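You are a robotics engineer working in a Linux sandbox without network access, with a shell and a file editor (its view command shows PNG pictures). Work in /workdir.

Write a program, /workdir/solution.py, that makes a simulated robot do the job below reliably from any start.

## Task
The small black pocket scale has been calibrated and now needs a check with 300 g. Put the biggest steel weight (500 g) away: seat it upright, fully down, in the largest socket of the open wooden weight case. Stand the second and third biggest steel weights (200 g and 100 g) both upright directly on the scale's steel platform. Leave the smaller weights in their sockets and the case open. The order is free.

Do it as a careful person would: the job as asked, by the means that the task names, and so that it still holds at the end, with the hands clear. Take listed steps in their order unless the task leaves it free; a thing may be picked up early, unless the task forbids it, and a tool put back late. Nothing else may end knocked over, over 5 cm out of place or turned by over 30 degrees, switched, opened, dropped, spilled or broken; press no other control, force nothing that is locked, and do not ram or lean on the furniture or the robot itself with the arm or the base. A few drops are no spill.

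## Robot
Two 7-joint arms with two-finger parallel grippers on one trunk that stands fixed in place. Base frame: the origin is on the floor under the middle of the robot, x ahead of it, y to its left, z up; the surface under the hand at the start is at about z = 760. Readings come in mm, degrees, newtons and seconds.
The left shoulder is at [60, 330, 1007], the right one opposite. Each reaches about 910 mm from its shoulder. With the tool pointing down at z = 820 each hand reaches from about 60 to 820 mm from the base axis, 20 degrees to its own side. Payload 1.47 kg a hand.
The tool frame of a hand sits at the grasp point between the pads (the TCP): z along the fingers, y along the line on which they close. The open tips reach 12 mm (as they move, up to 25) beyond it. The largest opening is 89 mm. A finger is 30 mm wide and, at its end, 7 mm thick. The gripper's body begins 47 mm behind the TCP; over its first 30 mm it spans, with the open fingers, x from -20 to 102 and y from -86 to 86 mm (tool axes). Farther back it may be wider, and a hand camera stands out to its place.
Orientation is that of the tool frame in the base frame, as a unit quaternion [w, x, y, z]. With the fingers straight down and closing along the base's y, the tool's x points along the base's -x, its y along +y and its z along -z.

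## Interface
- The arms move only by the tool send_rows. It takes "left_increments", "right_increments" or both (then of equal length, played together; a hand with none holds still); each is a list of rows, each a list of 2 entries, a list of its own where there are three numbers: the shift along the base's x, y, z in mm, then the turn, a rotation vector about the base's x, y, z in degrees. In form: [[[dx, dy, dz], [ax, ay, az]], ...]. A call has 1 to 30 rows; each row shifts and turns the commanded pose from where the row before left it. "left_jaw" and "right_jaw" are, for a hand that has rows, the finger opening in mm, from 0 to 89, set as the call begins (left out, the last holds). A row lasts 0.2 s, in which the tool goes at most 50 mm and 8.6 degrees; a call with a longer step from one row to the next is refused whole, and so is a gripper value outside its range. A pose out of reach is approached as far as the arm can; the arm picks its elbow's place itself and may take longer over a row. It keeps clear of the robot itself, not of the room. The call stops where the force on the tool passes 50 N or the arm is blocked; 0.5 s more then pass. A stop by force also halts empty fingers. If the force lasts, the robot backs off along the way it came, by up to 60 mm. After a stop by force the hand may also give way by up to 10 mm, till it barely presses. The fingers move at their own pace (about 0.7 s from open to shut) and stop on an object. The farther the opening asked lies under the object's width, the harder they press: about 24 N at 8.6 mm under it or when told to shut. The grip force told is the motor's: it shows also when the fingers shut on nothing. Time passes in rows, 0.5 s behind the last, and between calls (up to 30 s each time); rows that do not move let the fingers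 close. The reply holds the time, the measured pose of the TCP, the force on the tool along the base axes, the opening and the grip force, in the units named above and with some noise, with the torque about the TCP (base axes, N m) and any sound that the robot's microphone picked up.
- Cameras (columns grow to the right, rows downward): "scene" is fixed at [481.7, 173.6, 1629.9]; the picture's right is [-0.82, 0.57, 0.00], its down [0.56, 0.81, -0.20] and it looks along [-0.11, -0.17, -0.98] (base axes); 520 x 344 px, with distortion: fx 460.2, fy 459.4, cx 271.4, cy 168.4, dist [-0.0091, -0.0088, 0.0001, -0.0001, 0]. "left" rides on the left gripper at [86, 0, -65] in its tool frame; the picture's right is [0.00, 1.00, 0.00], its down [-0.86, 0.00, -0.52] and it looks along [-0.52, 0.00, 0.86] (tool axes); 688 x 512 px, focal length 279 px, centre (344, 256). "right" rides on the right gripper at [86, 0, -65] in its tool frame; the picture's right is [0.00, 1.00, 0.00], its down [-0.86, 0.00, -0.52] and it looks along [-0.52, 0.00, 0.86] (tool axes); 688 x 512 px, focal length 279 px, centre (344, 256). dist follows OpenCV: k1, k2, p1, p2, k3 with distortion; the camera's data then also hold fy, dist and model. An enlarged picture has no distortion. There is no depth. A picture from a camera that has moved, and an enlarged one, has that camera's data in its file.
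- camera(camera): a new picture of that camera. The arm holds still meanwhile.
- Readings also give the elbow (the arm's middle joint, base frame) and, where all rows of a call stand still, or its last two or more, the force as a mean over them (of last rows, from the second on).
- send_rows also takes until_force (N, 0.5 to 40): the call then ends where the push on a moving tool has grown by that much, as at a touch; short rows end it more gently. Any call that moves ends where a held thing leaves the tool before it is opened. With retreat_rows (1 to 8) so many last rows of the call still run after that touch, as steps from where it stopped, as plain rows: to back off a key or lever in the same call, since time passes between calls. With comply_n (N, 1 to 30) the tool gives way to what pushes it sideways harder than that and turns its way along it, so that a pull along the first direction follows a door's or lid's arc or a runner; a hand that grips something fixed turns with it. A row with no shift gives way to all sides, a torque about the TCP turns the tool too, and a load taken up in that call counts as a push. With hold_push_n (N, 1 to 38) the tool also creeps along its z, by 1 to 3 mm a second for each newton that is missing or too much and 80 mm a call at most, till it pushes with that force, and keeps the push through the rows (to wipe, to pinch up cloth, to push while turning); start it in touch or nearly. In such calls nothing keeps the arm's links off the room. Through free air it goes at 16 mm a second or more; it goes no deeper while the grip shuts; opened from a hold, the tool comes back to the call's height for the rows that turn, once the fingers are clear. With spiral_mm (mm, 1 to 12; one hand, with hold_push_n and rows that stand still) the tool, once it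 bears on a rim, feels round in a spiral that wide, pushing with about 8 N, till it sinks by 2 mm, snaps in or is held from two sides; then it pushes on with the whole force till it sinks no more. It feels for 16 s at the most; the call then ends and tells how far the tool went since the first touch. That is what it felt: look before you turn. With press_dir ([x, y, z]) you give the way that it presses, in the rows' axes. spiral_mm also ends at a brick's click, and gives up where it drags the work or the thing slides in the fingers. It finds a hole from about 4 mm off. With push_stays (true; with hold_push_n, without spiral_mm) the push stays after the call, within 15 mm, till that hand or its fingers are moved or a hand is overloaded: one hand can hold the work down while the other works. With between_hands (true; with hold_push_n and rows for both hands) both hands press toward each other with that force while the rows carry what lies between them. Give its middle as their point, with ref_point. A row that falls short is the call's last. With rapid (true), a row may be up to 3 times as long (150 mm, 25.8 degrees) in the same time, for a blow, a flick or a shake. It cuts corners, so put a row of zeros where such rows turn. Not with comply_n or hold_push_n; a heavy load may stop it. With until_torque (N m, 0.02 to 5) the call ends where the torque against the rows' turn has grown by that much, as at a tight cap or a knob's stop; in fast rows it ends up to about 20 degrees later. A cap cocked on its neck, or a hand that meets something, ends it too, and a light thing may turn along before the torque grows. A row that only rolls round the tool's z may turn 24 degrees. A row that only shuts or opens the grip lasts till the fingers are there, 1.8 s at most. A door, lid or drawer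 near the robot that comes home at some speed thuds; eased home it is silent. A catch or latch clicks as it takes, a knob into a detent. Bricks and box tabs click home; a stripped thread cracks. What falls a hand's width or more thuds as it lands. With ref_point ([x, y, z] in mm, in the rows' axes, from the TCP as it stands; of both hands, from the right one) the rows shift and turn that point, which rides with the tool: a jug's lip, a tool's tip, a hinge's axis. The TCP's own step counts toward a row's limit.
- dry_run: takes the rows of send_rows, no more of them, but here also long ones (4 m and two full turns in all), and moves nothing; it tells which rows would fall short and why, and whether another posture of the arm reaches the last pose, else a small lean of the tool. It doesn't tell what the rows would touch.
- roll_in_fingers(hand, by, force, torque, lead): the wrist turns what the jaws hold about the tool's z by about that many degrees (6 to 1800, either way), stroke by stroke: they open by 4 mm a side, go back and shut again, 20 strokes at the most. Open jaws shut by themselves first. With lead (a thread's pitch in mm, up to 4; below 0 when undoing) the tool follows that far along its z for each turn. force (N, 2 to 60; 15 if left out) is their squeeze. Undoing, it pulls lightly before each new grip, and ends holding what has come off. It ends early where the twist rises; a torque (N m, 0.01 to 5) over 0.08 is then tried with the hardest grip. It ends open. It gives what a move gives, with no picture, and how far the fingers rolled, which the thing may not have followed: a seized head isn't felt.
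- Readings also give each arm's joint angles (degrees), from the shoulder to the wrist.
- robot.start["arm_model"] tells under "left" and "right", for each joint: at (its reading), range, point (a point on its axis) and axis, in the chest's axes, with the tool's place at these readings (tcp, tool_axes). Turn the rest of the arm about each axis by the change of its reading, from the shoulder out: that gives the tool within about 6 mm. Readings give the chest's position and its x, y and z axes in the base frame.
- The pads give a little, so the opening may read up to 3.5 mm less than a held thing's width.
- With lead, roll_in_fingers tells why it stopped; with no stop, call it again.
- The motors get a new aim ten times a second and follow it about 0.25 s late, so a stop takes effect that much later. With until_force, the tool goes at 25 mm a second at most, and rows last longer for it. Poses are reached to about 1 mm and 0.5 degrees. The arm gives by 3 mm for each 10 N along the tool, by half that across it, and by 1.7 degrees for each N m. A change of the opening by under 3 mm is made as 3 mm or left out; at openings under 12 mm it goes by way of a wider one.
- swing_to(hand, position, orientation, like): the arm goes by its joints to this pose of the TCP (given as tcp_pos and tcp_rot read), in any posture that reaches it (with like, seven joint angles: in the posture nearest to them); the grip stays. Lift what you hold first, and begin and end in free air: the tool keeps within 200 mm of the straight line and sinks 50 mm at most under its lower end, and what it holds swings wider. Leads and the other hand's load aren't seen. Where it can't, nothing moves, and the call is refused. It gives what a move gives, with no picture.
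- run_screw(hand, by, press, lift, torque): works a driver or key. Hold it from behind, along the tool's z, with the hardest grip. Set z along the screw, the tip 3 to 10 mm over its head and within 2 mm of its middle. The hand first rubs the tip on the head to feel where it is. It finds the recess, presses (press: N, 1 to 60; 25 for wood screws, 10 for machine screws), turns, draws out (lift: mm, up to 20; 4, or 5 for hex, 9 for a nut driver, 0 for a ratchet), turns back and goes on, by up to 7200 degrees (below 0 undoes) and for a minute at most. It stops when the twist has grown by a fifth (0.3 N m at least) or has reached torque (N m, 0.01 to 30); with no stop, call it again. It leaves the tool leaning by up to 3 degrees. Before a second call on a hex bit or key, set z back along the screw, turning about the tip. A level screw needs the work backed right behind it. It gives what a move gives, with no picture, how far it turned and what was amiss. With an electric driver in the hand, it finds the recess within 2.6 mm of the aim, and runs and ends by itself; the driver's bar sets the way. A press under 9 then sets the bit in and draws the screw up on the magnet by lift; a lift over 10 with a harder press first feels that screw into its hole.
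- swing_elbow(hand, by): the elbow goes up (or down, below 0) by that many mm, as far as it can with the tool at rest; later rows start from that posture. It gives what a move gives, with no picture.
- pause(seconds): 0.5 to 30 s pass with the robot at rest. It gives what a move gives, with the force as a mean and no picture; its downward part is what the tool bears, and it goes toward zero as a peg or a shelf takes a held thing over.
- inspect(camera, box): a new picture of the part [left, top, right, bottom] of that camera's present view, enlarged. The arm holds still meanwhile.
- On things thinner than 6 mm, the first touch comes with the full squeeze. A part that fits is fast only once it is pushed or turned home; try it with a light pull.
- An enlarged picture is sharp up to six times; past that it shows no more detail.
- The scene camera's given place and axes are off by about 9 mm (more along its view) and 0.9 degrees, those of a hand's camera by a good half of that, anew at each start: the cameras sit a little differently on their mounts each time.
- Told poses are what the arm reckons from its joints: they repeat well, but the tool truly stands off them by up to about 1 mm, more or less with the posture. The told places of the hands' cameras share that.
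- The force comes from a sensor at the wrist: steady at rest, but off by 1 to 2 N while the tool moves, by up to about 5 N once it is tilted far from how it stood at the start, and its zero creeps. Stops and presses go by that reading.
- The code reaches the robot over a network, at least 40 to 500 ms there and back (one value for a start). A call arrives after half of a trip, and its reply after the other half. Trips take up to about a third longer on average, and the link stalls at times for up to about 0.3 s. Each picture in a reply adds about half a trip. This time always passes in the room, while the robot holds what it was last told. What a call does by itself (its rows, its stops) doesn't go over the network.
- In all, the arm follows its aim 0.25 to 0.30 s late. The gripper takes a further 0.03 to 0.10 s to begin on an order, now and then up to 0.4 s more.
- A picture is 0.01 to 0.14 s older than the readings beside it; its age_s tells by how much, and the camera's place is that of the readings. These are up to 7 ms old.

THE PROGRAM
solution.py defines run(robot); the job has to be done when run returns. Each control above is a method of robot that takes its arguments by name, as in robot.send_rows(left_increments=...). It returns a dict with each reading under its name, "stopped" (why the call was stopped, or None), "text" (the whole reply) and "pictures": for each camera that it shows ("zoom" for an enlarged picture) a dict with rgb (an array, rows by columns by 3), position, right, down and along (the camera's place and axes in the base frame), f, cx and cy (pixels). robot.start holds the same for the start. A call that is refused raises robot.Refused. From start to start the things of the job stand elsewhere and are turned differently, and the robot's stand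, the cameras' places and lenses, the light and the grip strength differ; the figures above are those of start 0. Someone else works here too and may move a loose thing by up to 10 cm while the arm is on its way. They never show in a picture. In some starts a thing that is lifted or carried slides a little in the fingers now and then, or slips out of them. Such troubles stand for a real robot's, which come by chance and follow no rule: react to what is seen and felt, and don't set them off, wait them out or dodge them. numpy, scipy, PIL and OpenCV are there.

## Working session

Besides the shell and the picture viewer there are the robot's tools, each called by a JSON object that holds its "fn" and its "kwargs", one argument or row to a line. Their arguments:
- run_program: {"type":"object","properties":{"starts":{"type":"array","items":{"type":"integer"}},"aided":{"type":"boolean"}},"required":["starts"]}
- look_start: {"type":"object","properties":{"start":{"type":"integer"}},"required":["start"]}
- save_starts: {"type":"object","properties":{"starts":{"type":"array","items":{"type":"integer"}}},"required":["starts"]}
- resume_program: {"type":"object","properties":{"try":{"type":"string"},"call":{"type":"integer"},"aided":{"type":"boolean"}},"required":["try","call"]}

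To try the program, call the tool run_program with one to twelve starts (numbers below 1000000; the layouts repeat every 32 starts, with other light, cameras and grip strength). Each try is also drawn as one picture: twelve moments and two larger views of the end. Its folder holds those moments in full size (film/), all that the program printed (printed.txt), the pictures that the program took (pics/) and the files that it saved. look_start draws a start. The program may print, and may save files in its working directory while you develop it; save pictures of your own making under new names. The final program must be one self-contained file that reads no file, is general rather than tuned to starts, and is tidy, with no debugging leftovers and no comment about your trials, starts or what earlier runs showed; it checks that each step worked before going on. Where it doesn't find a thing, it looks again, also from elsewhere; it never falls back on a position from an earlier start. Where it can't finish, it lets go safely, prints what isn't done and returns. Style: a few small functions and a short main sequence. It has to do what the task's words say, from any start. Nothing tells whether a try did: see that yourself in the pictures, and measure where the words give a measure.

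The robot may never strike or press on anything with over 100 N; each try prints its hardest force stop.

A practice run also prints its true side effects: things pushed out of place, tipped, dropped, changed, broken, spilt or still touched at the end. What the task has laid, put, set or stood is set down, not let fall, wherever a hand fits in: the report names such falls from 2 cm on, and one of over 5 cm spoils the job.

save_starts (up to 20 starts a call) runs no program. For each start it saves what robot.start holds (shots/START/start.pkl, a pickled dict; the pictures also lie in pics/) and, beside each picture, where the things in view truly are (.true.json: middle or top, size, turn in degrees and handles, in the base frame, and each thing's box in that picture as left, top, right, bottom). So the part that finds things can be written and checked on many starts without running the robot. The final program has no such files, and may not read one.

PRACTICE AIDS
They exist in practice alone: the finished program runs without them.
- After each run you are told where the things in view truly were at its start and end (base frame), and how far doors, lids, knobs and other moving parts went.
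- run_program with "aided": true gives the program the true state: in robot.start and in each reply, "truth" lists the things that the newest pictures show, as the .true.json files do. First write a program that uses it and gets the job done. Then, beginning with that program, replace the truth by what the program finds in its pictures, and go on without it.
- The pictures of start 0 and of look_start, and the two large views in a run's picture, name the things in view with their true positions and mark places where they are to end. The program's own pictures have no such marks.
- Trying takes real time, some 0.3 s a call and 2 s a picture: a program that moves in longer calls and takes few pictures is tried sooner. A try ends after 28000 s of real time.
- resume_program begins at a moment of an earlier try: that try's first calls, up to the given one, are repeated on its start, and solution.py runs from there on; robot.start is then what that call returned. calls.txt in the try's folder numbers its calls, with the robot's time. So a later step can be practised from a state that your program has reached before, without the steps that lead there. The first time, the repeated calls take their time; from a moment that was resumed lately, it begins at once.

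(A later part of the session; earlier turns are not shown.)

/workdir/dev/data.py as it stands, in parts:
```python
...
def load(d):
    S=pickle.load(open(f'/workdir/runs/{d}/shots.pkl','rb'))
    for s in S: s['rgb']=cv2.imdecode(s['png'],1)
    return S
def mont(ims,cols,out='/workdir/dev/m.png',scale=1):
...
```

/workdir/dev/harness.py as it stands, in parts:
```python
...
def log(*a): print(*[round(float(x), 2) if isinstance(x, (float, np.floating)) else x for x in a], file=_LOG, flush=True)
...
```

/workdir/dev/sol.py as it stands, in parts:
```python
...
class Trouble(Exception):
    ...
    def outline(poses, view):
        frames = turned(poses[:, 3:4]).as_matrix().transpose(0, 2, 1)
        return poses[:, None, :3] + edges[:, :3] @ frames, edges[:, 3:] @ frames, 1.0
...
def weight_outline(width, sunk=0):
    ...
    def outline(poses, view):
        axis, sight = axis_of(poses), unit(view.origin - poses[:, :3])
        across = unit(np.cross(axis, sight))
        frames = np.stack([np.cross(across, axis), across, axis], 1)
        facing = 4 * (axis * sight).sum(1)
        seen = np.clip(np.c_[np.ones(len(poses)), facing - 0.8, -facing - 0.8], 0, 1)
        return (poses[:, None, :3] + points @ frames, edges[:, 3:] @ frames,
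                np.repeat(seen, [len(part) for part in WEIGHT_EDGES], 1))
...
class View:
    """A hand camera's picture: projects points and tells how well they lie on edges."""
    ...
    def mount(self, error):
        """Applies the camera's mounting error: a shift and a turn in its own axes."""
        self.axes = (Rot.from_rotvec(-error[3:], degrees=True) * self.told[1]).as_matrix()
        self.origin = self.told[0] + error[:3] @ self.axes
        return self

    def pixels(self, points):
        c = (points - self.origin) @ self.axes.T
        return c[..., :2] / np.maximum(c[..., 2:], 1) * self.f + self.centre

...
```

```bash
cd /workdir/dev; cut -c1-190 ../runs/016_start30/log.txt | sed -n '28,230p'
```

```text
   look 6
find scale [520.74 138.87 760.69   0.18] 1.31
sight 500 g [534.42 138.96 814.75   0.     0.  ] [-0.32  0.04] 0.91
   dry every row is in reach
grasp 5.28 7.0 [-15.   0.   0.] 45.76 52
     24.6 send_ l [531.3, 139.7, 935.8] F [-0.4, 0.0, -0.2] w 70.1 {'left_jaw': 70}  
     25.8 send_ l [530.7, 138.7, 935.9] F [-0.1, 0.0, 0.1] w 52.1 {'left_jaw': 52.0}  
     28.4 send_ l [530.5, 138.9, 884.6] F [0.0, -0.4, 0.4] w 52.1 {'until_force': 6}  
   look 7
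sight 500 g [533.89 138.56 814.75   0.     0.  ] [-0.85 -0.36] 1.04
     29.4 send_ l [530.5, 138.8, 884.8] F [-0.3, -0.5, 0.3] w 52.1 {'until_force': 6}  
     33.0 send_ l [530.3, 138.4, 840.7] F [-0.2, 0.0, -0.3] w 52.1 {'until_force': 4}  
     34.4 send_ l [530.3, 138.5, 840.9] F [-0.3, 0.8, -0.1] w 38.1 {'left_jaw': 0.0}  
     35.8 send_ l [530.7, 138.6, 860.3] F [-2.6, 1.3, 5.2] w 33.5 {'until_force': 14}  
     37.5 send_ l [528.3, 119.6, 860.6] F [-1.9, 1.0, 1.7] w 33.5 {'until_force': 6} stopped in row 3 (left hand): the force on the tool changed by as much as w 
      TRUE calibration weight [532. 120. 814.] -90.0 0
TROUBLE 500 g something was in the way
     38.4 send_ l [528.3, 119.9, 860.6] F [-1.2, 0.7, 2.5] w 33.5 {'until_force': 14}  
     40.1 send_ l [527.9, 100.9, 860.1] F [1.4, 0.2, 0.7] w 33.5 {'until_force': 6} stopped in row 4 (left hand): the force on the tool changed by as much as w 
      TRUE calibration weight [531. 102. 814.] -91.0 1
     41.2 send_ l [527.7, 100.8, 859.9] F [-0.3, -0.2, -2.0] w 33.5 {'until_force': 7} stopped in row 2 (left hand): the force on the tool changed by as much as w 
     42.6 send_ l [528.8, 99.9, 860.0] F [-0.1, -0.9, 0.2] w 38.4 {'left_jaw': 38.0}  
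      TRUE calibration weight [531. 100. 813.] -90.0 4
     44.4 send_ l [528.2, 100.4, 890.3] F [0.1, 0.3, 0.0] w 38.1 {'until_force': 14}  
      TRUE calibration weight [531.  55. 779.] 180.0 90
     45.4 send_ l [528.5, 100.7, 935.8] F [0.1, -0.2, 0.0] w 38.1   
     47.0 send_ l [441.8, 170.4, 935.5] F [0.0, 0.0, 0.2] w 70.1 {'left_jaw': 70}  
   look 8
     49.4 send_ l [441.9, 31.4, 935.7] F [-0.1, 0.0, 0.2] w 70.1 {'left_jaw': 70}  
   look 9
     51.5 send_ l [498.2, 99.6, 936.0] F [-0.1, 0.2, 0.0] w 70.1 {'left_jaw': 70}  
   look 10
find scale [521.16 138.83 760.69   0.11] 1.6
find case [ 520.58 -131.27  760.69    0.07] 1.12
search 500 g [531.31 127.37 787.72  40.52  -0.25] 0.63
   dry every row is in reach
grasp 5.13 3.37 [20.   -0.35  0.  ] 45.47 52
     55.7 send_ l [544.8, 125.9, 935.9] F [-0.6, -0.3, -0.1] w 70.1 {'left_jaw': 70}  
     57.1 send_ l [545.1, 127.1, 936.0] F [-0.6, -0.3, 0.1] w 52.1 {'left_jaw': 52.0}  
     60.9 send_ l [545.0, 126.9, 853.1] F [-0.5, 0.1, -0.1] w 52.1 {'until_force': 6}  
   look 11
sight 500 g [530.85 129.17 787.72  40.52  -0.25] [-0.45  1.8 ] 0.34
TROUBLE 500 g it was not there at the last look
     62.9 send_ l [544.7, 126.9, 883.7] F [-0.9, 0.4, -0.3] w 52.1 {'until_force': 14}  
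     63.9 send_ l [544.6, 126.6, 935.8] F [-0.3, -0.2, -0.1] w 52.1   
     65.7 send_ l [441.5, 197.1, 935.2] F [0.0, -0.3, 0.0] w 70.1 {'left_jaw': 70}  
   look 12
     67.4 send_ l [441.0, 57.1, 935.1] F [-0.2, 0.4, -0.1] w 70.1 {'left_jaw': 70}  
   look 13
     68.8 send_ l [498.3, 128.6, 935.3] F [0.3, 0.2, -0.3] w 70.1 {'left_jaw': 70}  
   look 14
find scale [520.58 138.94 760.69  -0.04] 1.55
find case [ 520.65 -131.12  760.69    0.  ] 1.1
search 500 g [531.7  129.13 787.51  39.28  -0.22] 0.6
   dry every row is in reach
grasp 5.13 3.4 [20.   -0.32 -0.  ] 45.54 52
     73.0 send_ l [545.2, 128.2, 935.7] F [-1.0, -0.2, -0.1] w 70.1 {'left_jaw': 70}  
     74.2 send_ l [545.2, 128.4, 935.6] F [-0.7, -0.1, -0.4] w 52.1 {'left_jaw': 52.0}  
     78.1 send_ l [544.9, 128.9, 854.3] F [-0.7, 0.2, 0.0] w 52.1 {'until_force': 6}  
   look 15
sight 500 g [531.12 129.7  787.51  39.28  -0.22] [-0.57  0.57] 0.33
TROUBLE 500 g it was not there at the last look
     80.0 send_ l [545.0, 128.5, 884.7] F [-0.9, 0.0, -0.3] w 52.1 {'until_force': 14}  
     81.0 send_ l [544.9, 128.8, 936.4] F [-0.6, 0.1, -0.3] w 52.1   
     82.8 send_ l [441.5, 199.2, 935.8] F [-0.4, 0.6, 0.1] w 70.1 {'left_jaw': 70}  
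   look 16
     84.5 send_ l [441.9, 58.7, 936.0] F [0.4, -0.1, 0.0] w 70.1 {'left_jaw': 70}  
   look 17
     85.9 send_ l [498.2, 129.2, 935.5] F [-0.2, 0.0, -0.3] w 70.1 {'left_jaw': 70}  
   look 18
find scale [520.87 138.83 760.69  -0.07] 1.63
find case [ 520.56 -131.23  760.69    0.03] 1.1
search 500 g [531.21 129.83 787.95  39.92  -0.26] 0.62
   dry every row is in reach
grasp 5.13 3.71 [20.   -0.37  0.  ] 45.5 52
     90.3 send_ l [544.1, 129.5, 936.1] F [-0.7, 0.3, -0.1] w 70.1 {'left_jaw': 70}  
     91.5 send_ l [544.1, 129.6, 935.9] F [-0.8, 0.1, -0.2] w 52.1 {'left_jaw': 52.0}  
     95.4 send_ l [543.8, 129.9, 854.5] F [-0.5, 0.1, -0.3] w 52.1 {'until_force': 6}  
   look 19
sight 500 g [530.69 129.67 787.95  39.92  -0.26] [-0.52 -0.16] 0.34
TROUBLE 500 g it was not there at the last look
     97.3 send_ l [543.9, 130.3, 885.1] F [-0.4, 0.0, -0.9] w 52.1 {'until_force': 14}  
     98.5 send_ l [543.7, 129.7, 936.2] F [-0.7, 0.0, -0.3] w 52.1   
    100.3 send_ l [440.5, 199.7, 936.2] F [-0.2, -0.5, -0.1] w 70.1 {'left_jaw': 70}  
   look 20
    102.6 send_ l [441.4, 60.7, 935.9] F [0.1, -0.2, 0.2] w 70.1 {'left_jaw': 70}  
   look 21
    104.8 send_ l [496.2, 129.3, 936.0] F [0.0, 0.1, -0.1] w 70.1 {'left_jaw': 70}  
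   look 22
find scale [521.05 139.   760.69  -0.1 ] 1.63
find case [ 520.68 -131.05  760.69    0.  ] 1.1
search 500 g [531.62  53.98 779.16  -1.33 -88.43] 0.63
   dry every row is in reach
grasp 2.88 7.0 [165.   -89.14 180.  ] 33.77 52
    114.6 send_ l [520.7, 77.9, 936.2] F [-0.4, -0.2, 0.0] w 70.1 {'left_jaw': 70}  
    117.7 send_ l [530.1, 57.6, 936.2] F [-0.1, -0.1, -0.4] w 70.1 {'left_jaw': 70}  
    119.0 send_ l [529.7, 57.8, 936.1] F [-0.3, -0.4, -0.3] w 52.1 {'left_jaw': 52.0}  
    124.5 send_ l [530.2, 58.2, 836.8] F [-0.1, -0.1, -0.4] w 52.1 {'until_force': 6}  
   look 23
sight 500 g [531.85  54.13 779.16  -1.33 -88.43] [0.23 0.15] 0.64
    125.4 send_ l [530.1, 58.2, 837.8] F [0.2, -0.1, -0.4] w 52.1 {'until_force': 6}  
    129.0 send_ l [530.8, 58.6, 794.1] F [-0.7, -0.2, -0.2] w 52.1 {'until_force': 4}  
    130.2 send_ l [530.9, 58.6, 794.2] F [-1.1, 0.1, 0.6] w 37.5 {'left_jaw': 0.0}  
    132.0 send_ l [531.0, 58.8, 824.0] F [-0.1, -0.2, -5.7] w 37.5 {'until_force': 14}  
      TRUE calibration weight [531.  55. 809.] 28.0 90
    133.4 send_ l [531.0, 58.0, 929.7] F [-0.1, -0.1, -0.3] w 0.0  stopped in row 4 (left hand): the held thing left the tool; the commanded p 
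      TRUE calibration weight [529.  49. 779.] -2.0 90
TROUBLE 500 g it slipped out of the fingers
    134.6 send_ l [530.8, 57.6, 929.8] F [-0.3, 0.0, -0.4] w 4.0 {'left_jaw': 4.5}  
    139.6 send_ l [441.1, 123.5, 935.8] F [0.1, -0.2, -0.1] w 70.1 {'left_jaw': 70}  
   look 24
    141.3 send_ l [442.0, -7.1, 936.2] F [0.1, 0.3, 0.2] w 70.1 {'left_jaw': 70}  
TROUBLE 500 g the arm fell short
    142.7 send_ l [441.5, 124.7, 935.2] F [-0.3, -0.3, -0.3] w 70.1 {'left_jaw': 70}  
   look 25
    145.1 send_ l [441.1, -14.0, 935.3] F [-0.1, 0.0, -0.2] w 70.1 {'left_jaw': 70}  
   look 26
    146.5 send_ l [498.2, 53.9, 935.5] F [-0.1, 0.2, 0.1] w 70.1 {'left_jaw': 70}  
   look 27
find scale [520.97 139.   760.69   0.09] 1.65
find case [ 520.84 -131.25  760.69    0.  ] 1.13
search 500 g [530.78 132.1  786.11  49.12   0.61] 0.56
   dry every row is in reach
grasp 3.21 3.29 [0.   0.71 0.  ] 42.64 52
    151.2 send_ l [537.5, 131.5, 934.7] F [-0.8, 0.3, -0.1] w 70.1 {'left_jaw': 70}  
    153.7 send_ l [537.9, 132.4, 934.5] F [-0.4, 0.1, -0.6] w 52.1 {'left_jaw': 52.0}  
    157.7 send_ l [538.0, 132.3, 850.5] F [-0.4, 0.1, 0.1] w 52.1 {'until_force': 6}  
   look 28
sight 500 g [533.6  133.63 786.11  49.12   0.61] [2.82 1.53] 0.7
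    158.6 send_ l [540.2, 133.5, 850.4] F [-0.7, -0.1, 0.0] w 52.1 {'until_force': 6}  
    162.2 send_ l [540.7, 133.7, 806.8] F [-0.8, 0.1, 0.1] w 52.1 {'until_force': 4}  
    163.7 send_ l [540.8, 133.7, 806.8] F [-0.8, 0.2, 0.1] w 0.0 {'left_jaw': 0.0}  
    165.1 send_ l [540.8, 133.7, 806.8] F [-0.7, 0.2, 0.1] w 52.1 {'left_jaw': 52.0}  
TROUBLE 500 g the fingers did not close on it
    166.9 send_ l [540.1, 133.7, 836.8] F [-0.3, 0.1, -0.3] w 52.1 {'until_force': 14}  
    168.1 send_ l [540.4, 133.9, 935.9] F [-0.3, 0.2, -0.3] w 52.1   
    169.5 send_ l [439.8, 202.2, 935.6] F [-0.2, 0.1, -0.1] w 70.1 {'left_jaw': 70}  
   look 29
    171.2 send_ l [440.5, 61.7, 935.2] F [0.0, 0.1, 0.1] w 70.1 {'left_jaw': 70}  
   look 30
    172.6 send_ l [497.6, 132.7, 935.9] F [0.2, 0.0, 0.1] w 70.1 {'left_jaw': 70}  
   look 31
find scale [521.06 139.43 760.69   0.09] 1.59
find case [ 521.24 -131.12  760.69   -0.04] 1.06
search 500 g [529.94  48.96 779.39  -4.63 -88.42] 0.61
   dry every row is in reach
grasp 2.88 6.61 [20. 87.  0.] 32.92 52
    181.5 send_ l [520.9, 78.6, 935.2] F [-0.2, -0.2, 0.0] w 70.1 {'left_jaw': 70}  
    184.8 send_ l [531.5, 55.1, 935.1] F [-0.3, -0.1, -0.3] w 70.1 {'left_jaw': 70}  
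    186.0 send_ l [531.4, 55.1, 935.1] F [-0.5, -0.2, -0.3] w 52.1 {'left_jaw': 52.0}  
    190.6 send_ l [531.4, 54.9, 836.4] F [-0.3, -0.5, -0.2] w 52.1 {'until_force': 6}  
   look 32
sight 500 g [529.25  48.11 779.39  -4.63 -88.42] [-0.69 -0.85] 0.5
TROUBLE 500 g it was not there at the last look
    192.5 send_ l [531.1, 54.3, 866.5] F [-0.1, 0.1, -0.6] w 52.1 {'until_force': 14}  
    193.5 send_ l [531.5, 55.5, 936.3] F [-0.4, -0.5, 0.2] w 52.1   
    200.1 send_ l [504.7, 54.6, 935.9] F [0.0, 0.1, 0.2] w 70.1 {'left_jaw': 70}  
    203.3 send_ l [492.7, 54.5, 935.9] F [0.5, 0.5, 0.2] w 70.1 {'left_jaw': 70}  
```

```bash
cd /workdir/dev; cut -c1-230 ../runs/016_start10/log.txt | sed -n '105,190p'; tail -30 ../runs/016_start10/calls.txt | cut -c1-260
```

```text
    109.9 send_ l [556.6, -12.1, 935.1] F [-0.5, -0.1, 0.2] w 69.9 {'left_jaw': 70}  
TROUBLE 100 g the arm fell short
    110.8 send_ l [548.2, -12.4, 934.8] F [-0.3, -0.4, 0.2] w 69.9 {'left_jaw': 70}  
TROUBLE 100 g the arm fell short
    111.7 send_ l [543.1, -13.8, 934.6] F [-0.2, -0.3, 0.0] w 69.9 {'left_jaw': 70}  
   look 15
find case [569.88 -26.03 760.     0.07] 0.89
sight 100 g [572.31 -12.75 787.14   0.     0.  ] [-0.06  0.77] 0.61
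    113.2 send_ l [561.5, -14.6, 933.7] F [-0.2, -0.2, 0.0] w 69.9 {'left_jaw': 70}  
    114.7 send_ l [561.6, -14.5, 933.9] F [-0.6, -0.4, 0.0] w 26.1 {'left_jaw': 26.0}  
    118.9 send_ l [562.8, -13.1, 848.9] F [-0.5, -0.3, -0.1] w 26.1 {'until_force': 6}  
   look 16
sight 100 g [573.25 -12.71 787.14   0.     0.  ] [0.89 0.81] 0.76
    120.1 send_ l [564.1, -13.2, 849.3] F [-0.4, -0.2, -0.4] w 26.1 {'until_force': 6}  
    122.8 send_ l [564.1, -13.8, 822.2] F [-0.6, -0.4, 0.3] w 26.1 {'until_force': 4}  
    124.1 send_ l [564.1, -13.3, 822.5] F [-0.3, 1.0, 1.0] w 19.5 {'left_jaw': 0.0}  
    126.1 send_ l [563.8, -13.3, 852.3] F [-0.5, -0.4, -1.2] w 19.5 {'until_force': 14}  
      TRUE hundred gram weight [573. -14. 818.] -98.0 0
    129.1 send_ l [505.5, -14.2, 851.5] F [-0.6, -0.2, 0.0] w 0.0 {'until_force': 6} stopped in row 6 (left hand): the held thing left the tool; the commanded p 
      TRUE hundred gram weight [510. -54. 771.] 161.0 90
TROUBLE 100 g it slipped out of the fingers
    130.8 send_ l [505.5, -14.2, 851.3] F [-0.5, -0.4, 0.0] w 3.9 {'left_jaw': 4.5}  
    132.7 send_ l [505.3, -14.0, 882.0] F [-0.5, -0.3, -0.3] w 3.9 {'until_force': 14}  
    133.8 send_ l [505.6, -13.9, 935.3] F [-0.5, 0.0, 0.1] w 3.9   
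    135.3 send_ l [424.3, 56.5, 934.3] F [-0.5, -0.1, 0.1] w 69.9 {'left_jaw': 70}  
   look 17
    136.7 send_ l [424.7, 7.5, 934.7] F [-0.9, 0.1, -0.3] w 69.9 {'left_jaw': 70}  
TROUBLE 100 g the arm fell short
    137.8 send_ l [424.2, 55.5, 934.9] F [-0.4, -0.3, 0.4] w 69.9 {'left_jaw': 70}  
   look 18
    139.2 send_ l [424.6, 7.9, 935.0] F [-0.5, -0.3, 0.0] w 69.9 {'left_jaw': 70}  
TROUBLE 100 g the arm fell short
    140.3 send_ l [424.0, 56.3, 934.9] F [-0.3, -0.4, 0.1] w 69.9 {'left_jaw': 70}  
   look 19
    141.7 send_ l [424.4, 6.8, 935.1] F [-0.6, -0.4, -0.4] w 69.9 {'left_jaw': 70}  
TROUBLE 100 g the arm fell short
    142.8 send_ l [424.9, 56.8, 935.1] F [-0.5, -0.5, 0.0] w 69.9 {'left_jaw': 70}  
   look 20
    144.2 send_ l [424.9, 8.0, 934.5] F [-0.5, -0.4, 0.1] w 69.9 {'left_jaw': 70}  
TROUBLE 100 g the arm fell short
    145.6 send_ l [424.5, 56.0, 935.2] F [-0.5, -0.3, -0.1] w 69.9 {'left_jaw': 70}  
   look 21
    147.0 send_ l [424.8, 7.4, 935.4] F [-0.5, 0.0, -0.3] w 69.9 {'left_jaw': 70}  
TROUBLE 100 g the arm fell short
    147.9 send_ l [423.7, 8.1, 935.3] F [-0.4, -0.2, -0.2] w 69.9 {'left_jaw': 70}  
STOPPED the arm fell short
62 111.7 s send_rows
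63 111.8 s camera
64 113.2 s send_rows
65 114.7 s send_rows
66 118.9 s send_rows
67 119.0 s camera
68 120.1 s send_rows
69 122.8 s send_rows
70 124.1 s send_rows
71 126.1 s send_rows
72 129.1 s send_rows
73 130.8 s send_rows
74 132.7 s send_rows
75 133.8 s send_rows
76 135.3 s send_rows
77 135.5 s camera
78 136.7 s send_rows
79 137.8 s send_rows
80 138.0 s camera
81 139.2 s send_rows
82 140.3 s send_rows
83 140.5 s camera
84 141.7 s send_rows
85 142.8 s send_rows
86 142.9 s camera
87 144.2 s send_rows
88 145.6 s send_rows
89 145.7 s camera
90 147.0 s send_rows
91 147.9 s send_rows
```

```bash
cd /workdir/dev; ls ../runs/016_start10; sed -n 48,70p ../runs/016_start30/calls.txt | cut -c1-300
```

```text
calls.txt
film
film.png
log.txt
pics
printed.txt
shots.pkl
solution.py
48 67.5 s camera
49 68.8 s send_rows
50 68.9 s camera
51 71.2 s dry_run
52 73.0 s send_rows
53 74.2 s send_rows
54 78.1 s send_rows
55 78.1 s camera
56 80.0 s send_rows
57 81.0 s send_rows
58 82.8 s send_rows
59 82.9 s camera
60 84.5 s send_rows
61 84.6 s camera
62 85.9 s send_rows
63 85.9 s camera
64 88.3 s dry_run
65 90.3 s send_rows
66 91.5 s send_rows
67 95.4 s send_rows
68 95.4 s camera
69 97.3 s send_rows
70 98.5 s send_rows
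```

```bash
cd /workdir/dev; cat > ../solution.py <<'EOF'
import numpy as np
def run(robot):
    print(robot.start["text"][:1500])
    Z=[0,0,0]
    print(robot.dry_run(left_increments=[[[0,-35,0],Z]]*4)["text"])
    r=robot.send_rows(left_increments=[[[0,-35,0],Z]]*4); print(r["text"][:1500]); print(r["stopped"])
    r=robot.send_rows(left_increments=[[[0,0,0],Z]]*2); print(r["text"][:400])
    r=robot.send_rows(left_increments=[[[0,10,0],Z]]*1); print(r["text"][:400])
    r=robot.send_rows(left_increments=[[[0,-10,0],Z]]*6); print(r["text"][:900])
    try:
        r=robot.swing_elbow(hand="left",by=80); print(r["text"][:900])
        r=robot.send_rows(left_increments=[[[0,-10,0],Z]]*6); print(r["text"][:900])
    except robot.Refused as e: print(e)
EOF
```

```text
(no output)
```

{"fn": "resume_program", "kwargs": {
  "try": "016_start10",
  "call": 76
}}

```text
start 10: the program ran to its end; ended at 142 s after 7 calls; force stops 0; side effects: weight tipped; picture: runs/017_start10/film.png
truly, at the start (base frame, mm): calibration weight middle [584.0, 245.0, 814.0], turned -90.0 degrees; five hundred gram socket top [573.0, 74.0, 766.0], turned -90.0 degrees; two hundred gram weight middle [573.0, 27.0, 790.0], turned -109.0 degrees; pocket scale platform top [584.0, 245.0, 781.0], turned -90.0 degrees; hundred gram weight middle [573.0, -12.0, 788.0], turned -98.0 degrees; weight case lid middle [641.0, -25.0, 820.0], turned to 92.0 degrees (shut 0.0, open 92.0); case hook middle [531.0, -8.0, 775.0], turned to 70.0 degrees (shut 0.0, open 70.0); fifty gram weight middle [573.0, -46.0, 787.0], turned -87.0 degrees; twenty gram weight middle [573.0, -76.0, 787.0], turned -76.0 degrees; twenty gram weight middle [573.0, -103.0, 787.0], turned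 -65.0 degrees; weight case middle [570.0, -25.0, 773.0], turned -90.0 degrees; ten gram weight middle [573.0, -129.0, 787.0], turned -54.0 degrees; tare key middle [521.0, 225.0, 779.0], slid to -0.0 (shut 0.0, open 1.0); mode key middle [528.0, 225.0, 779.0], slid to -0.0 (shut 0.0, open 1.0); power key middle [534.0, 225.0, 779.0], slid to -0.0 (shut 0.0, open 1.0); tester slider middle [695.0, -187.0, 777.0], slid to 0.0 (shut 0.0, open 20.0)
truly, at the end (base frame, mm): calibration weight middle [572.0, 74.0, 799.0], turned -87.0 degrees; five hundred gram socket top [573.0, 74.0, 766.0], turned -90.0 degrees; two hundred gram weight middle [602.0, 244.0, 806.0], turned -110.0 degrees; pocket scale platform top [584.0, 245.0, 781.0], turned -90.0 degrees; hundred gram weight middle [510.0, -54.0, 771.0], turned 161.0 degrees; case hook middle [531.0, -8.0, 775.0], turned to 70.0 degrees (shut 0.0, open 70.0); fifty gram weight middle [573.0, -46.0, 787.0], turned -87.0 degrees; weight case middle [570.0, -25.0, 773.0], turned -90.0 degrees; twenty gram weight middle [573.0, -76.0, 787.0], turned -76.0 degrees; twenty gram weight middle [573.0, -103.0, 787.0], turned -65.0 degrees; weight case lid middle [640.0, -25.0, 820.0], turned to 92.0 degrees (shut 0.0, open 92.0); ten gram weight middle [573.0, -129.0, 787.0], turned -54.0 degrees; pocket scale middle [570.0, 245.0, 771.0], turned -90.0 degrees; wash bowl middle [550.0, -505.0, 788.0], turned -90.0 degrees; battery tester middle [716.0, -220.0, 770.0], turned -90.0 degrees
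truly, parts that move: weight case lid turns from 0 (shut) to 92 (open) degrees: 92 at the start, 92 to 92 on the way, 92 at the end; case hook turns from 0 (shut) to 70 (open) degrees: 70 at the start, 70 to 70 on the way, 70 at the end; tare key slides from 0 (shut) to 1 (open) mm: -0 at the start, -0 to -0 on the way, -0 at the end; mode key slides from 0 (shut) to 1 (open) mm: -0 at the start, -0 to -0 on the way, -0 at the end; power key slides from 0 (shut) to 1 (open) mm: -0 at the start, -0 to -0 on the way, -0 at the end; tester slider slides from 0 (shut) to 20 (open) mm: 0 at the start, 0 to 0 on the way, 0 at the end
01]
left_wrist_force: [-0.5, -0.1, -0.2]
left_wrist_torque: [0.0, -0.07, 0.02]
left_grip_width: 69.9
left_finger_force: 0.1
left_joint angles: [-61.7, -90.3, 67.5, 121.3, 79.3, 94.2, 175.3]
left_elbow: [-36.1, 48.9, 1026.0]
left hand out of reach, approached as far as the arm can: row 2 (row 2: the arm would meet the robot's body; short by 9.0 mm and 0.0 degrees)
right_tcp_pos: [300.4, -450.0, 1100.1]
right_tcp_rot: [0.001, -0.001, 1.0, -0.001]
right_wrist_force: [0.5, 0.2, -0.2]
right_wrist_torque: [-0.02, 0.07, 0.0]
right_grip_width: 88.8
right_finger_force: 0.2
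right_joint angles: [43.2, -59.3, -35.1, 126.6, -31.0, 105.0, -165.5]
right_elbow: [-86.9, -508.9, 1194.2]
left joints allow a turn about the tool's z of: [110.0, 0.0]
chest position: [0.1, 0.0, 1007.0]
chest axes: [[1.0, 0.0, 0.0], [0.0, 1.0,
clock: 140.7
left_tcp_pos: [424.5, 7.3, 934.8]
left_tcp_rot: [0.131, 0.001, 0.991, 0.0]
left_wrist_force: [-0.6, -0.3, -0.1]
left_wrist_torque: [0.03, -0.08, 0.02]
left_grip_width: 69.9
left_finger_force: 0.2
left_joint angles: [-61.6, -90.2, 67.5, 121.3, 79.4, 94.1, 175.2]
left_elbow: [-36.1, 48.9, 1026.0]
left hand out of reach, approached as far as the arm can: row 1
right_tcp_pos: [300.4, -450.0, 1100.1]
right_tcp_rot: [0.001, -0.001, 1.0, -0.001]
right_wrist_force: [0.3, 0.0, -0.3]
right_wrist_torque: [0.0, 0.05, -0.01]
right_grip_width: 88.8
right_finger_force: 0.1
right_joint angles: [43.2, -59.3, -35.1, 126.6, -30.9, 105.0, -165.5]
right_elbow: [-86.9, -508.9, 1194.2]
chest position: [0.1, 0.0, 1007.0]
chest axes: [[1.0, 0.0, 0.0], [0.0, 1.0, 0.0], [0.0, 0.0, 1.0]]
clock: 141.7
left_tcp_pos: [424.5, 7.3, 934.8]
left_tcp_rot: [0.131, 0.001, 0.991, 0.0]
left_wrist_force: [-0.6, 0.0, -0.1]
left_wrist_torque: [-0.01, -0.09, 0.02]
left_grip_width: 69.9
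left_finger_force: 0.1
left_joint angles: [-61.6, -90.2, 67.5, 121.3, 79.4, 94.1, 175.2]
left_elbow: [-36.1, 48.9, 1026.0]
left hand out of reach, approached as far as the arm can: row 1 (row 1: the arm would meet the robot's body; short by 10.0 mm and 0.0 degrees)
right_tcp_pos: [300.4, -450.0, 1100.1]
right_tcp_rot: [0.001, -0.001, 1.0, -0.001]
right_wrist_force: [0.3, 0.0, 0.0]
right_wrist_torque: [0.0, 0.04, 0.0]
right_grip_width: 88.8
right_finger_force: 0.1
right_joint angles: [43.2, -59.3, -35.1, 126.6, -30.9, 105.0, -165.5]
right_elbow: [-86.9, -508.9, 1194.2]
left joints allow a turn about the tool's z of: [110.0, 0.0]
chest position: [0.1, 0.0, 1007.0]
chest axes: [[1.0, 0.0, 0.0], [0.0, 1.0, 0.
```

```bash
cd /workdir/dev; grep -v '^right_\|^chest\|wrist_\|finger_f\|grip_w' ../runs/017_start10/printed.txt | cut -c1-220; python - <<'EOF'
import pickle,glob
S=pickle.load(open(glob.glob('/workdir/shots/*/start.pkl')[0],'rb'))
import pprint; pprint.pprint(S['arm_model'],width=200,compact=True)
EOF
grep -n "def \|^[A-Z]" act.py | head -40; ls /workdir/shots
```

```text
clock: 135.3
left_tcp_pos: [424.3, 56.2, 934.4]
left_tcp_rot: [0.132, 0.002, 0.991, -0.003]
left_joint angles: [-60.8, -89.7, 66.8, 128.6, 78.2, 92.9, 168.6]
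left_elbow: [-40.9, 51.1, 1028.9]
left joints allow a turn about the tool's z of: [70.0, 0.0]
left hand would fall short: row 2, 3, 4 (row 2: the arm would meet the robot's body; short by 22.0 mm and 0.0 degrees; another posture of the arm reaches the last pose)
clock: 136.6
left_tcp_pos: [424.5, 7.9, 934.8]
left_tcp_rot: [0.131, 0.001, 0.991, 0.001]
left_joint angles: [-61.4, -89.6, 67.8, 121.5, 78.9, 93.5, 175.3]
left_elbow: [-38.0, 50.1, 1029.1]
left hand out of reach, approached as far as the arm can: row 2 (row 2: the arm would meet the robot's body; short by 22.0 mm and 0.0 degrees)
left joints allow a turn about the tool's z of: [100.0, 0.0]
None
clock: 137.7
left_tcp_pos: [424.5, 8.1, 934.5]
left_tcp_rot: [0.131, 0.001, 0.991, 0.0]
left_mean force: [-0.45, -0.33, 0.04]
left_joint angles: [-61.3, -89.6, 67.9, 121.5, 78.9, 93.5, 175.2]
left_elbow: [-38.0, 50.1, 1029.1]
clock: 138.6
left_tcp_pos: [424.1, 17.7, 935.0]
left_tcp_rot: [0.131, 0.001, 0.991, 0.0]
left_joint angles: [-61.0, -89.5, 67.7, 123.0, 78.6, 93.2, 173.9]
left_elbow: [-38.9, 50.0, 1030.0]
clock: 139.7
left_tcp_pos: [424.5, 7.2, 935.0]
left_tcp_rot: [0.131, 0.001, 0.991, 0.001]
left_joint angles: [-61.7, -90.3, 67.5, 121.3, 79.3, 94.2, 175.3]
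left_elbow: [-36.1, 48.9, 1026.0]
left hand out of reach, approached as far as the arm can: row 2 (row 2: the arm would meet the robot's body; short by 9.0 mm and 0.0 degrees)
left joints allow a turn about the tool's z of: [110.0, 0.0]
clock: 140.7
left_tcp_pos: [424.5, 7.3, 934.8]
left_tcp_rot: [0.131, 0.001, 0.991, 0.0]
left_joint angles: [-61.6, -90.2, 67.5, 121.3, 79.4, 94.1, 175.2]
left_elbow: [-36.1, 48.9, 1026.0]
left hand out of reach, approached as far as the arm can: row 1
clock: 141.7
left_tcp_pos: [424.5, 7.3, 934.8]
left_tcp_rot: [0.131, 0.001, 0.991, 0.0]
left_joint angles: [-61.6, -90.2, 67.5, 121.3, 79.4, 94.1, 175.2]
left_elbow: [-36.1, 48.9, 1026.0]
left hand out of reach, approached as far as the arm can: row 1 (row 1: the arm would meet the robot's body; short by 10.0 mm and 0.0 degrees)
left joints allow a turn about the tool's z of: [110.0, 0.0]
{'left': {'at': [59.99, -23.44, -21.29, 113.66, -8.34, 88.45, -139.27],
          'axis': [[0.0, 0.0, -1.0], [0.8659, 0.5002, 0.0], [0.199, -0.3444, -0.9175], [0.6402, 0.7545, -0.1444], [-0.7594, 0.65, 0.0288], [0.6502, 0.7597, 0.0006], [0.001, -0.0016, 1.0]],
          'point': [[60.0, 330.0, 0.0], [60.0, 330.0, 0.0], [1.7, 430.9, 268.8], [40.7, 401.6, 288.3], [309.7, 186.1, 355.1], [309.7, 186.1, 355.1], [367.4, 136.8, 257.9]],
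          'range': [[-175.0, 175.0], [-116.0, 118.0], [-175.0, 175.0], [-3.0, 181.0], [-175.0, 175.0], [-95.0, 178.0], [-175.0, 175.0]],
          'slides': [False, False, False, False, False, False, False],
          'tcp': [367.2, 137.0, 108.1],
          'tool_axes': [[-1.0, -0.003, 0.001], [-0.003, 1.0, 0.0016], [-0.001, 0.0016, -1.0]]},
 'right': {'at': [64.65, -28.81, -25.35, 118.54, -11.94, 87.93, -137.47],
           'axis': [[0.0, 0.0, 1.0], [-0.9037, 0.4282, 0.0], [-0.2064, -0.4355, 0.8762], [-0.6561, 0.7259, 0.2063], [0.7363, 0.6757, -0.036], [-0.6761, 0.7368, -0.0004], [0.0003, -0.0002, -1.0]],
           'point': [[60.0, -330.0, 0.0], [60.0, -330.0, 0.0], [-0.5, -457.6, 256.7], [37.6, -429.7, 279.6], [302.7, -208.2, 343.0], [302.7, -208.2, 343.0], [358.7, -156.8, 246.0]],
           'range': [[-175.0, 175.0], [-116.0, 118.0], [-175.0, 175.0], [-3.0, 181.0], [-175.0, 175.0], [-95.0, 178.0], [-175.0, 175.0]],
           'slides': [False, False, False, False, False, False, False],
           'tcp': [358.7, -156.9, 96.2],
           'tool_axes': [[-1.0, -0.0002, -0.0003], [-0.0002, 1.0, -0.0002], [0.0003, -0.0002, -1.0]]}}
1:DOWN = Rot.from_quat([0, 1, 0, 0])
2:Weight = namedtuple("Weight", "name width pinch held opening home goal")
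3:Place = namedtuple("Place", "thing foot sunk")
4:WEIGHTS = (
14:def attitude(yaw, pitch):
20:    def __init__(self, robot, side):
25:    def note(self, reply):
32:    def send(self, rows, jaw=None, **options):
37:    def move(self, position, rotation=None, jaw=None, feel=None):
55:    def set_jaw(self, jaw):
60:    def look(self):
66:    def stretch(self, position, rotation):
74:    def __init__(self, name, edges, least):
77:    def at(self, point):
80:    def find(self, views, table, around, span):
92:    def __init__(self, robot):
98:    def survey(self, hands, things):
110:    def get_ready(self):
134:    def foot(self, place):
137:    def facing(self, place):
140:    def hover(self, place):
156:    def seen_at(self, weight, place, views):
164:    def pick(self, weight, place):
170:        def over(pose, height):
186:    def held_pose(self, weight, view):
196:    def put(self, weight):
233:def run(robot):
0
1
10
11
12
13
14
15
16
17
18
19
2
20
21
22
23
24
25
26
27
28
29
3
30
31
4
5
6
7
8
9
```

```bash
cd /workdir/dev; python - <<'EOF'
import pickle
for s in range(32):
    S=pickle.load(open(f'/workdir/shots/{s}/start.pkl','rb'))
    print(s,[round(x) for x in S['left_tcp_pos']],[round(x) for x in S['left_joint angles']],[round(x) for x in S['left_elbow']],'|',[round(x) for x in S['right_tcp_pos']],[round(x) for x in S['right_joint angles']],[round(x) for x in S['right_elbow']])
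EOF
```

```text
0 [396, 240, 1040] [74, -39, -44, 128, -26, 83, -139] [52, 490, 1258] | [388, -51, 1127] [39, -8, 2, 100, 0, 89, -140] [67, -322, 1304]
1 [440, 144, 1032] [84, -18, -50, 117, -14, 75, -142] [94, 393, 1296] | [424, -185, 1078] [82, -28, -47, 115, -20, 85, -139] [84, -439, 1283]
2 [368, 135, 1112] [60, -23, -22, 114, -8, 88, -139] [41, 402, 1295] | [366, -139, 1101] [58, -24, -20, 117, -8, 86, -140] [36, -403, 1294]
3 [367, 137, 1115] [60, -23, -21, 114, -8, 88, -139] [41, 402, 1295] | [359, -157, 1103] [65, -29, -25, 118, -12, 88, -138] [38, -430, 1287]
4 [465, 386, 1074] [-65, -22, 47, 113, 16, 82, 158] [63, 244, 1292] | [492, -28, 1110] [18, 12, 20, 80, -4, 89, -142] [156, -280, 1284]
5 [376, 108, 1099] [39, -18, -4, 113, -1, 84, -144] [33, 357, 1302] | [404, -225, 1105] [78, -35, -43, 115, -23, 92, -140] [67, -472, 1268]
6 [589, 84, 1041] [22, 22, 3, 76, -1, 82, -154] [205, 267, 1259] | [386, -255, 1085] [75, -42, -41, 122, -26, 92, -139] [49, -501, 1250]
7 [232, 692, 1103] [-94, -16, 24, 110, 7, 85, 109] [84, 295, 1302] | [463, -6, 1117] [26, 9, 14, 81, -2, 90, -140] [142, -275, 1288]
8 [350, 175, 1129] [52, -29, -17, 116, -8, 92, -143] [12, 417, 1288] | [365, -139, 1120] [61, -24, -22, 113, -9, 89, -139] [41, -405, 1294]
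9 [445, 128, 1039] [34, -9, -6, 114, -1, 74, -152] [69, 331, 1305] | [367, -138, 1130] [58, -23, -20, 111, -7, 91, -140] [39, -396, 1296]
10 [274, 669, 1098] [-91, -17, 28, 111, 8, 84, 115] [85, 289, 1301] | [462, -24, 1109] [26, 6, 13, 86, -1, 88, -142] [130, -284, 1293]
11 [342, 312, 1114] [63, -50, -33, 123, -25, 100, -144] [-3, 518, 1229] | [488, -73, 1127] [10, 6, 23, 84, -2, 90, -147] [135, -296, 1293]
12 [358, 293, 1108] [81, -55, -40, 121, -33, 104, -133] [58, 550, 1208] | [494, -85, 1124] [9, 6, 22, 85, -2, 90, -149] [134, -298, 1294]
13 [442, 140, 1050] [55, -12, -26, 114, -5, 76, -149] [71, 354, 1304] | [415, -206, 1031] [65, -26, -38, 126, -16, 76, -146] [50, -428, 1288]
14 [361, 152, 1087] [62, -28, -24, 121, -11, 85, -139] [34, 422, 1289] | [415, -204, 1071] [80, -32, -46, 119, -22, 85, -139] [75, -459, 1275]
15 [384, 258, 1096] [83, -48, -43, 120, -31, 97, -134] [73, 524, 1233] | [441, -141, 1066] [82, -17, -48, 112, -13, 80, -143] [92, -386, 1298]
16 [418, 198, 1086] [72, -26, -40, 116, -17, 85, -144] [64, 430, 1287] | [346, -184, 1127] [61, -33, -23, 117, -12, 93, -139] [21, -442, 1280]
17 [465, 303, 1039] [52, -20, -42, 120, -13, 76, -164] [50, 401, 1296] | [384, -78, 1106] [40, -13, -2, 108, 0, 85, -142] [51, -340, 1304]
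18 [416, 202, 1072] [65, -25, -36, 119, -14, 82, -146] [51, 420, 1291] | [400, -233, 1111] [78, -36, -42, 115, -24, 94, -140] [65, -477, 1266]
19 [400, 232, 1062] [54, -29, -29, 124, -14, 81, -150] [21, 426, 1286] | [387, -63, 1080] [37, -11, 2, 110, 0, 81, -141] [55, -332, 1305]
20 [414, 344, 1042] [60, -40, -46, 127, -28, 84, -155] [14, 488, 1255] | [462, -19, 1068] [25, 6, 13, 93, -1, 81, -141] [128, -284, 1293]
21 [399, 234, 1043] [82, -42, -48, 126, -30, 86, -135] [73, 506, 1247] | [375, -114, 1082] [55, -20, -17, 117, -6, 82, -140] [43, -382, 1300]
22 [434, 159, 1038] [40, -14, -14, 119, -3, 74, -153] [54, 352, 1304] | [359, -157, 1089] [58, -28, -21, 121, -10, 85, -140] [26, -420, 1289]
23 [429, 317, 1030] [54, -30, -42, 127, -20, 77, -160] [21, 442, 1280] | [382, -89, 1125] [48, -14, -9, 105, -2, 88, -141] [52, -351, 1304]
24 [430, 172, 1065] [74, -21, -42, 116, -14, 80, -144] [74, 406, 1294] | [360, -153, 1131] [63, -27, -24, 113, -10, 92, -138] [39, -418, 1290]
25 [345, 308, 1134] [63, -47, -32, 119, -23, 102, -146] [1, 506, 1240] | [392, -7, 1126] [39, -2, 5, 93, 0, 89, -136] [90, -300, 1302]
26 [461, 422, 1045] [-66, -20, 45, 118, 14, 77, 154] [68, 256, 1295] | [388, -53, 1083] [37, -10, 3, 108, 0, 81, -140] [61, -326, 1305]
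27 [382, 89, 1102] [49, -15, -10, 110, -3, 85, -141] [51, 355, 1304] | [411, -211, 1070] [79, -34, -45, 120, -23, 86, -139] [72, -466, 1272]
28 [378, 104, 1107] [51, -17, -13, 111, -4, 86, -141] [45, 366, 1302] | [356, -163, 1099] [64, -30, -25, 120, -12, 88, -138] [34, -435, 1284]
29 [464, 413, 1027] [-23, -13, 10, 120, 2, 72, 166] [49, 315, 1304] | [462, -20, 1050] [27, 6, 11, 96, -1, 78, -142] [127, -284, 1293]
30 [416, 203, 1029] [78, -31, -47, 125, -23, 78, -140] [72, 457, 1276] | [383, -84, 1060] [44, -14, -6, 117, -2, 78, -141] [48, -349, 1304]
31 [391, 248, 1064] [82, -46, -46, 124, -31, 91, -134] [70, 519, 1237] | [371, -124, 1105] [58, -21, -20, 114, -7, 86, -140] [44, -391, 1298]
```

```bash
cd /workdir/dev; cat > lib.py <<'EOF'
import numpy as np, cv2, data, importlib, sys
import sol
from sol import *
sol.log=lambda *a:None
np.set_printoptions(precision=2,suppress=True,linewidth=200)
def calib_of(run):
    for l in open(f'/workdir/runs/{run}/log.txt'):
        if l.startswith('calib'): return np.array(l[l.index('[')+1:l.index(']')].split(),float)
def view_of(S,k,err):
    s=S[k]; return View(s,(s['tcp'],Rot.from_quat(s['rot']),s['width'])).mount(err)
def draw(im,view,outline,pose,col,z=1,o=(0,0)):
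    p,t,seen=outline(np.atleast_2d(np.array(pose,float)),view); px=view.pixels(p[0]); seen=np.broadcast_to(seen,p.shape[:2])[0]
    for q,s in zip(px,seen):
        if s>0.3: cv2.circle(im,tuple(int(round(16*c)) for c in ((q-o+0.5)*z-0.5)),16*max(1,z//3),col,-1,cv2.LINE_AA,4)
def crop(view,point,r=60,z=4):
    c=np.round(view.pixels(np.array(point,float))).astype(int); o=c-r
    im=cv2.copyMakeBorder(view.rgb,400,400,400,400,0)[o[1]+400:o[1]+400+2*r,o[0]+400:o[0]+400+2*r]
    return cv2.resize(im,None,fx=z,fy=z,interpolation=cv2.INTER_CUBIC),o
EOF
cat > t14.py <<'EOF'
from lib import *
run='016_start30'; S=data.load(run); err=calib_of(run)
ims=[]
for k in (20,21,22,23):
    v=view_of(S,k,err); im=v.rgb.copy()
    draw(im,v,weight_outline(38),[531.62,53.98,779.16,-1.33,-88.43],(0,255,0)); draw(im,v,weight_outline(38),[531.21,129.83,787.95,39.92,-0.26],(255,0,0)); ims.append(im)
data.mont(ims,2)
EOF
python t14.py
```

```text
(no output)
```

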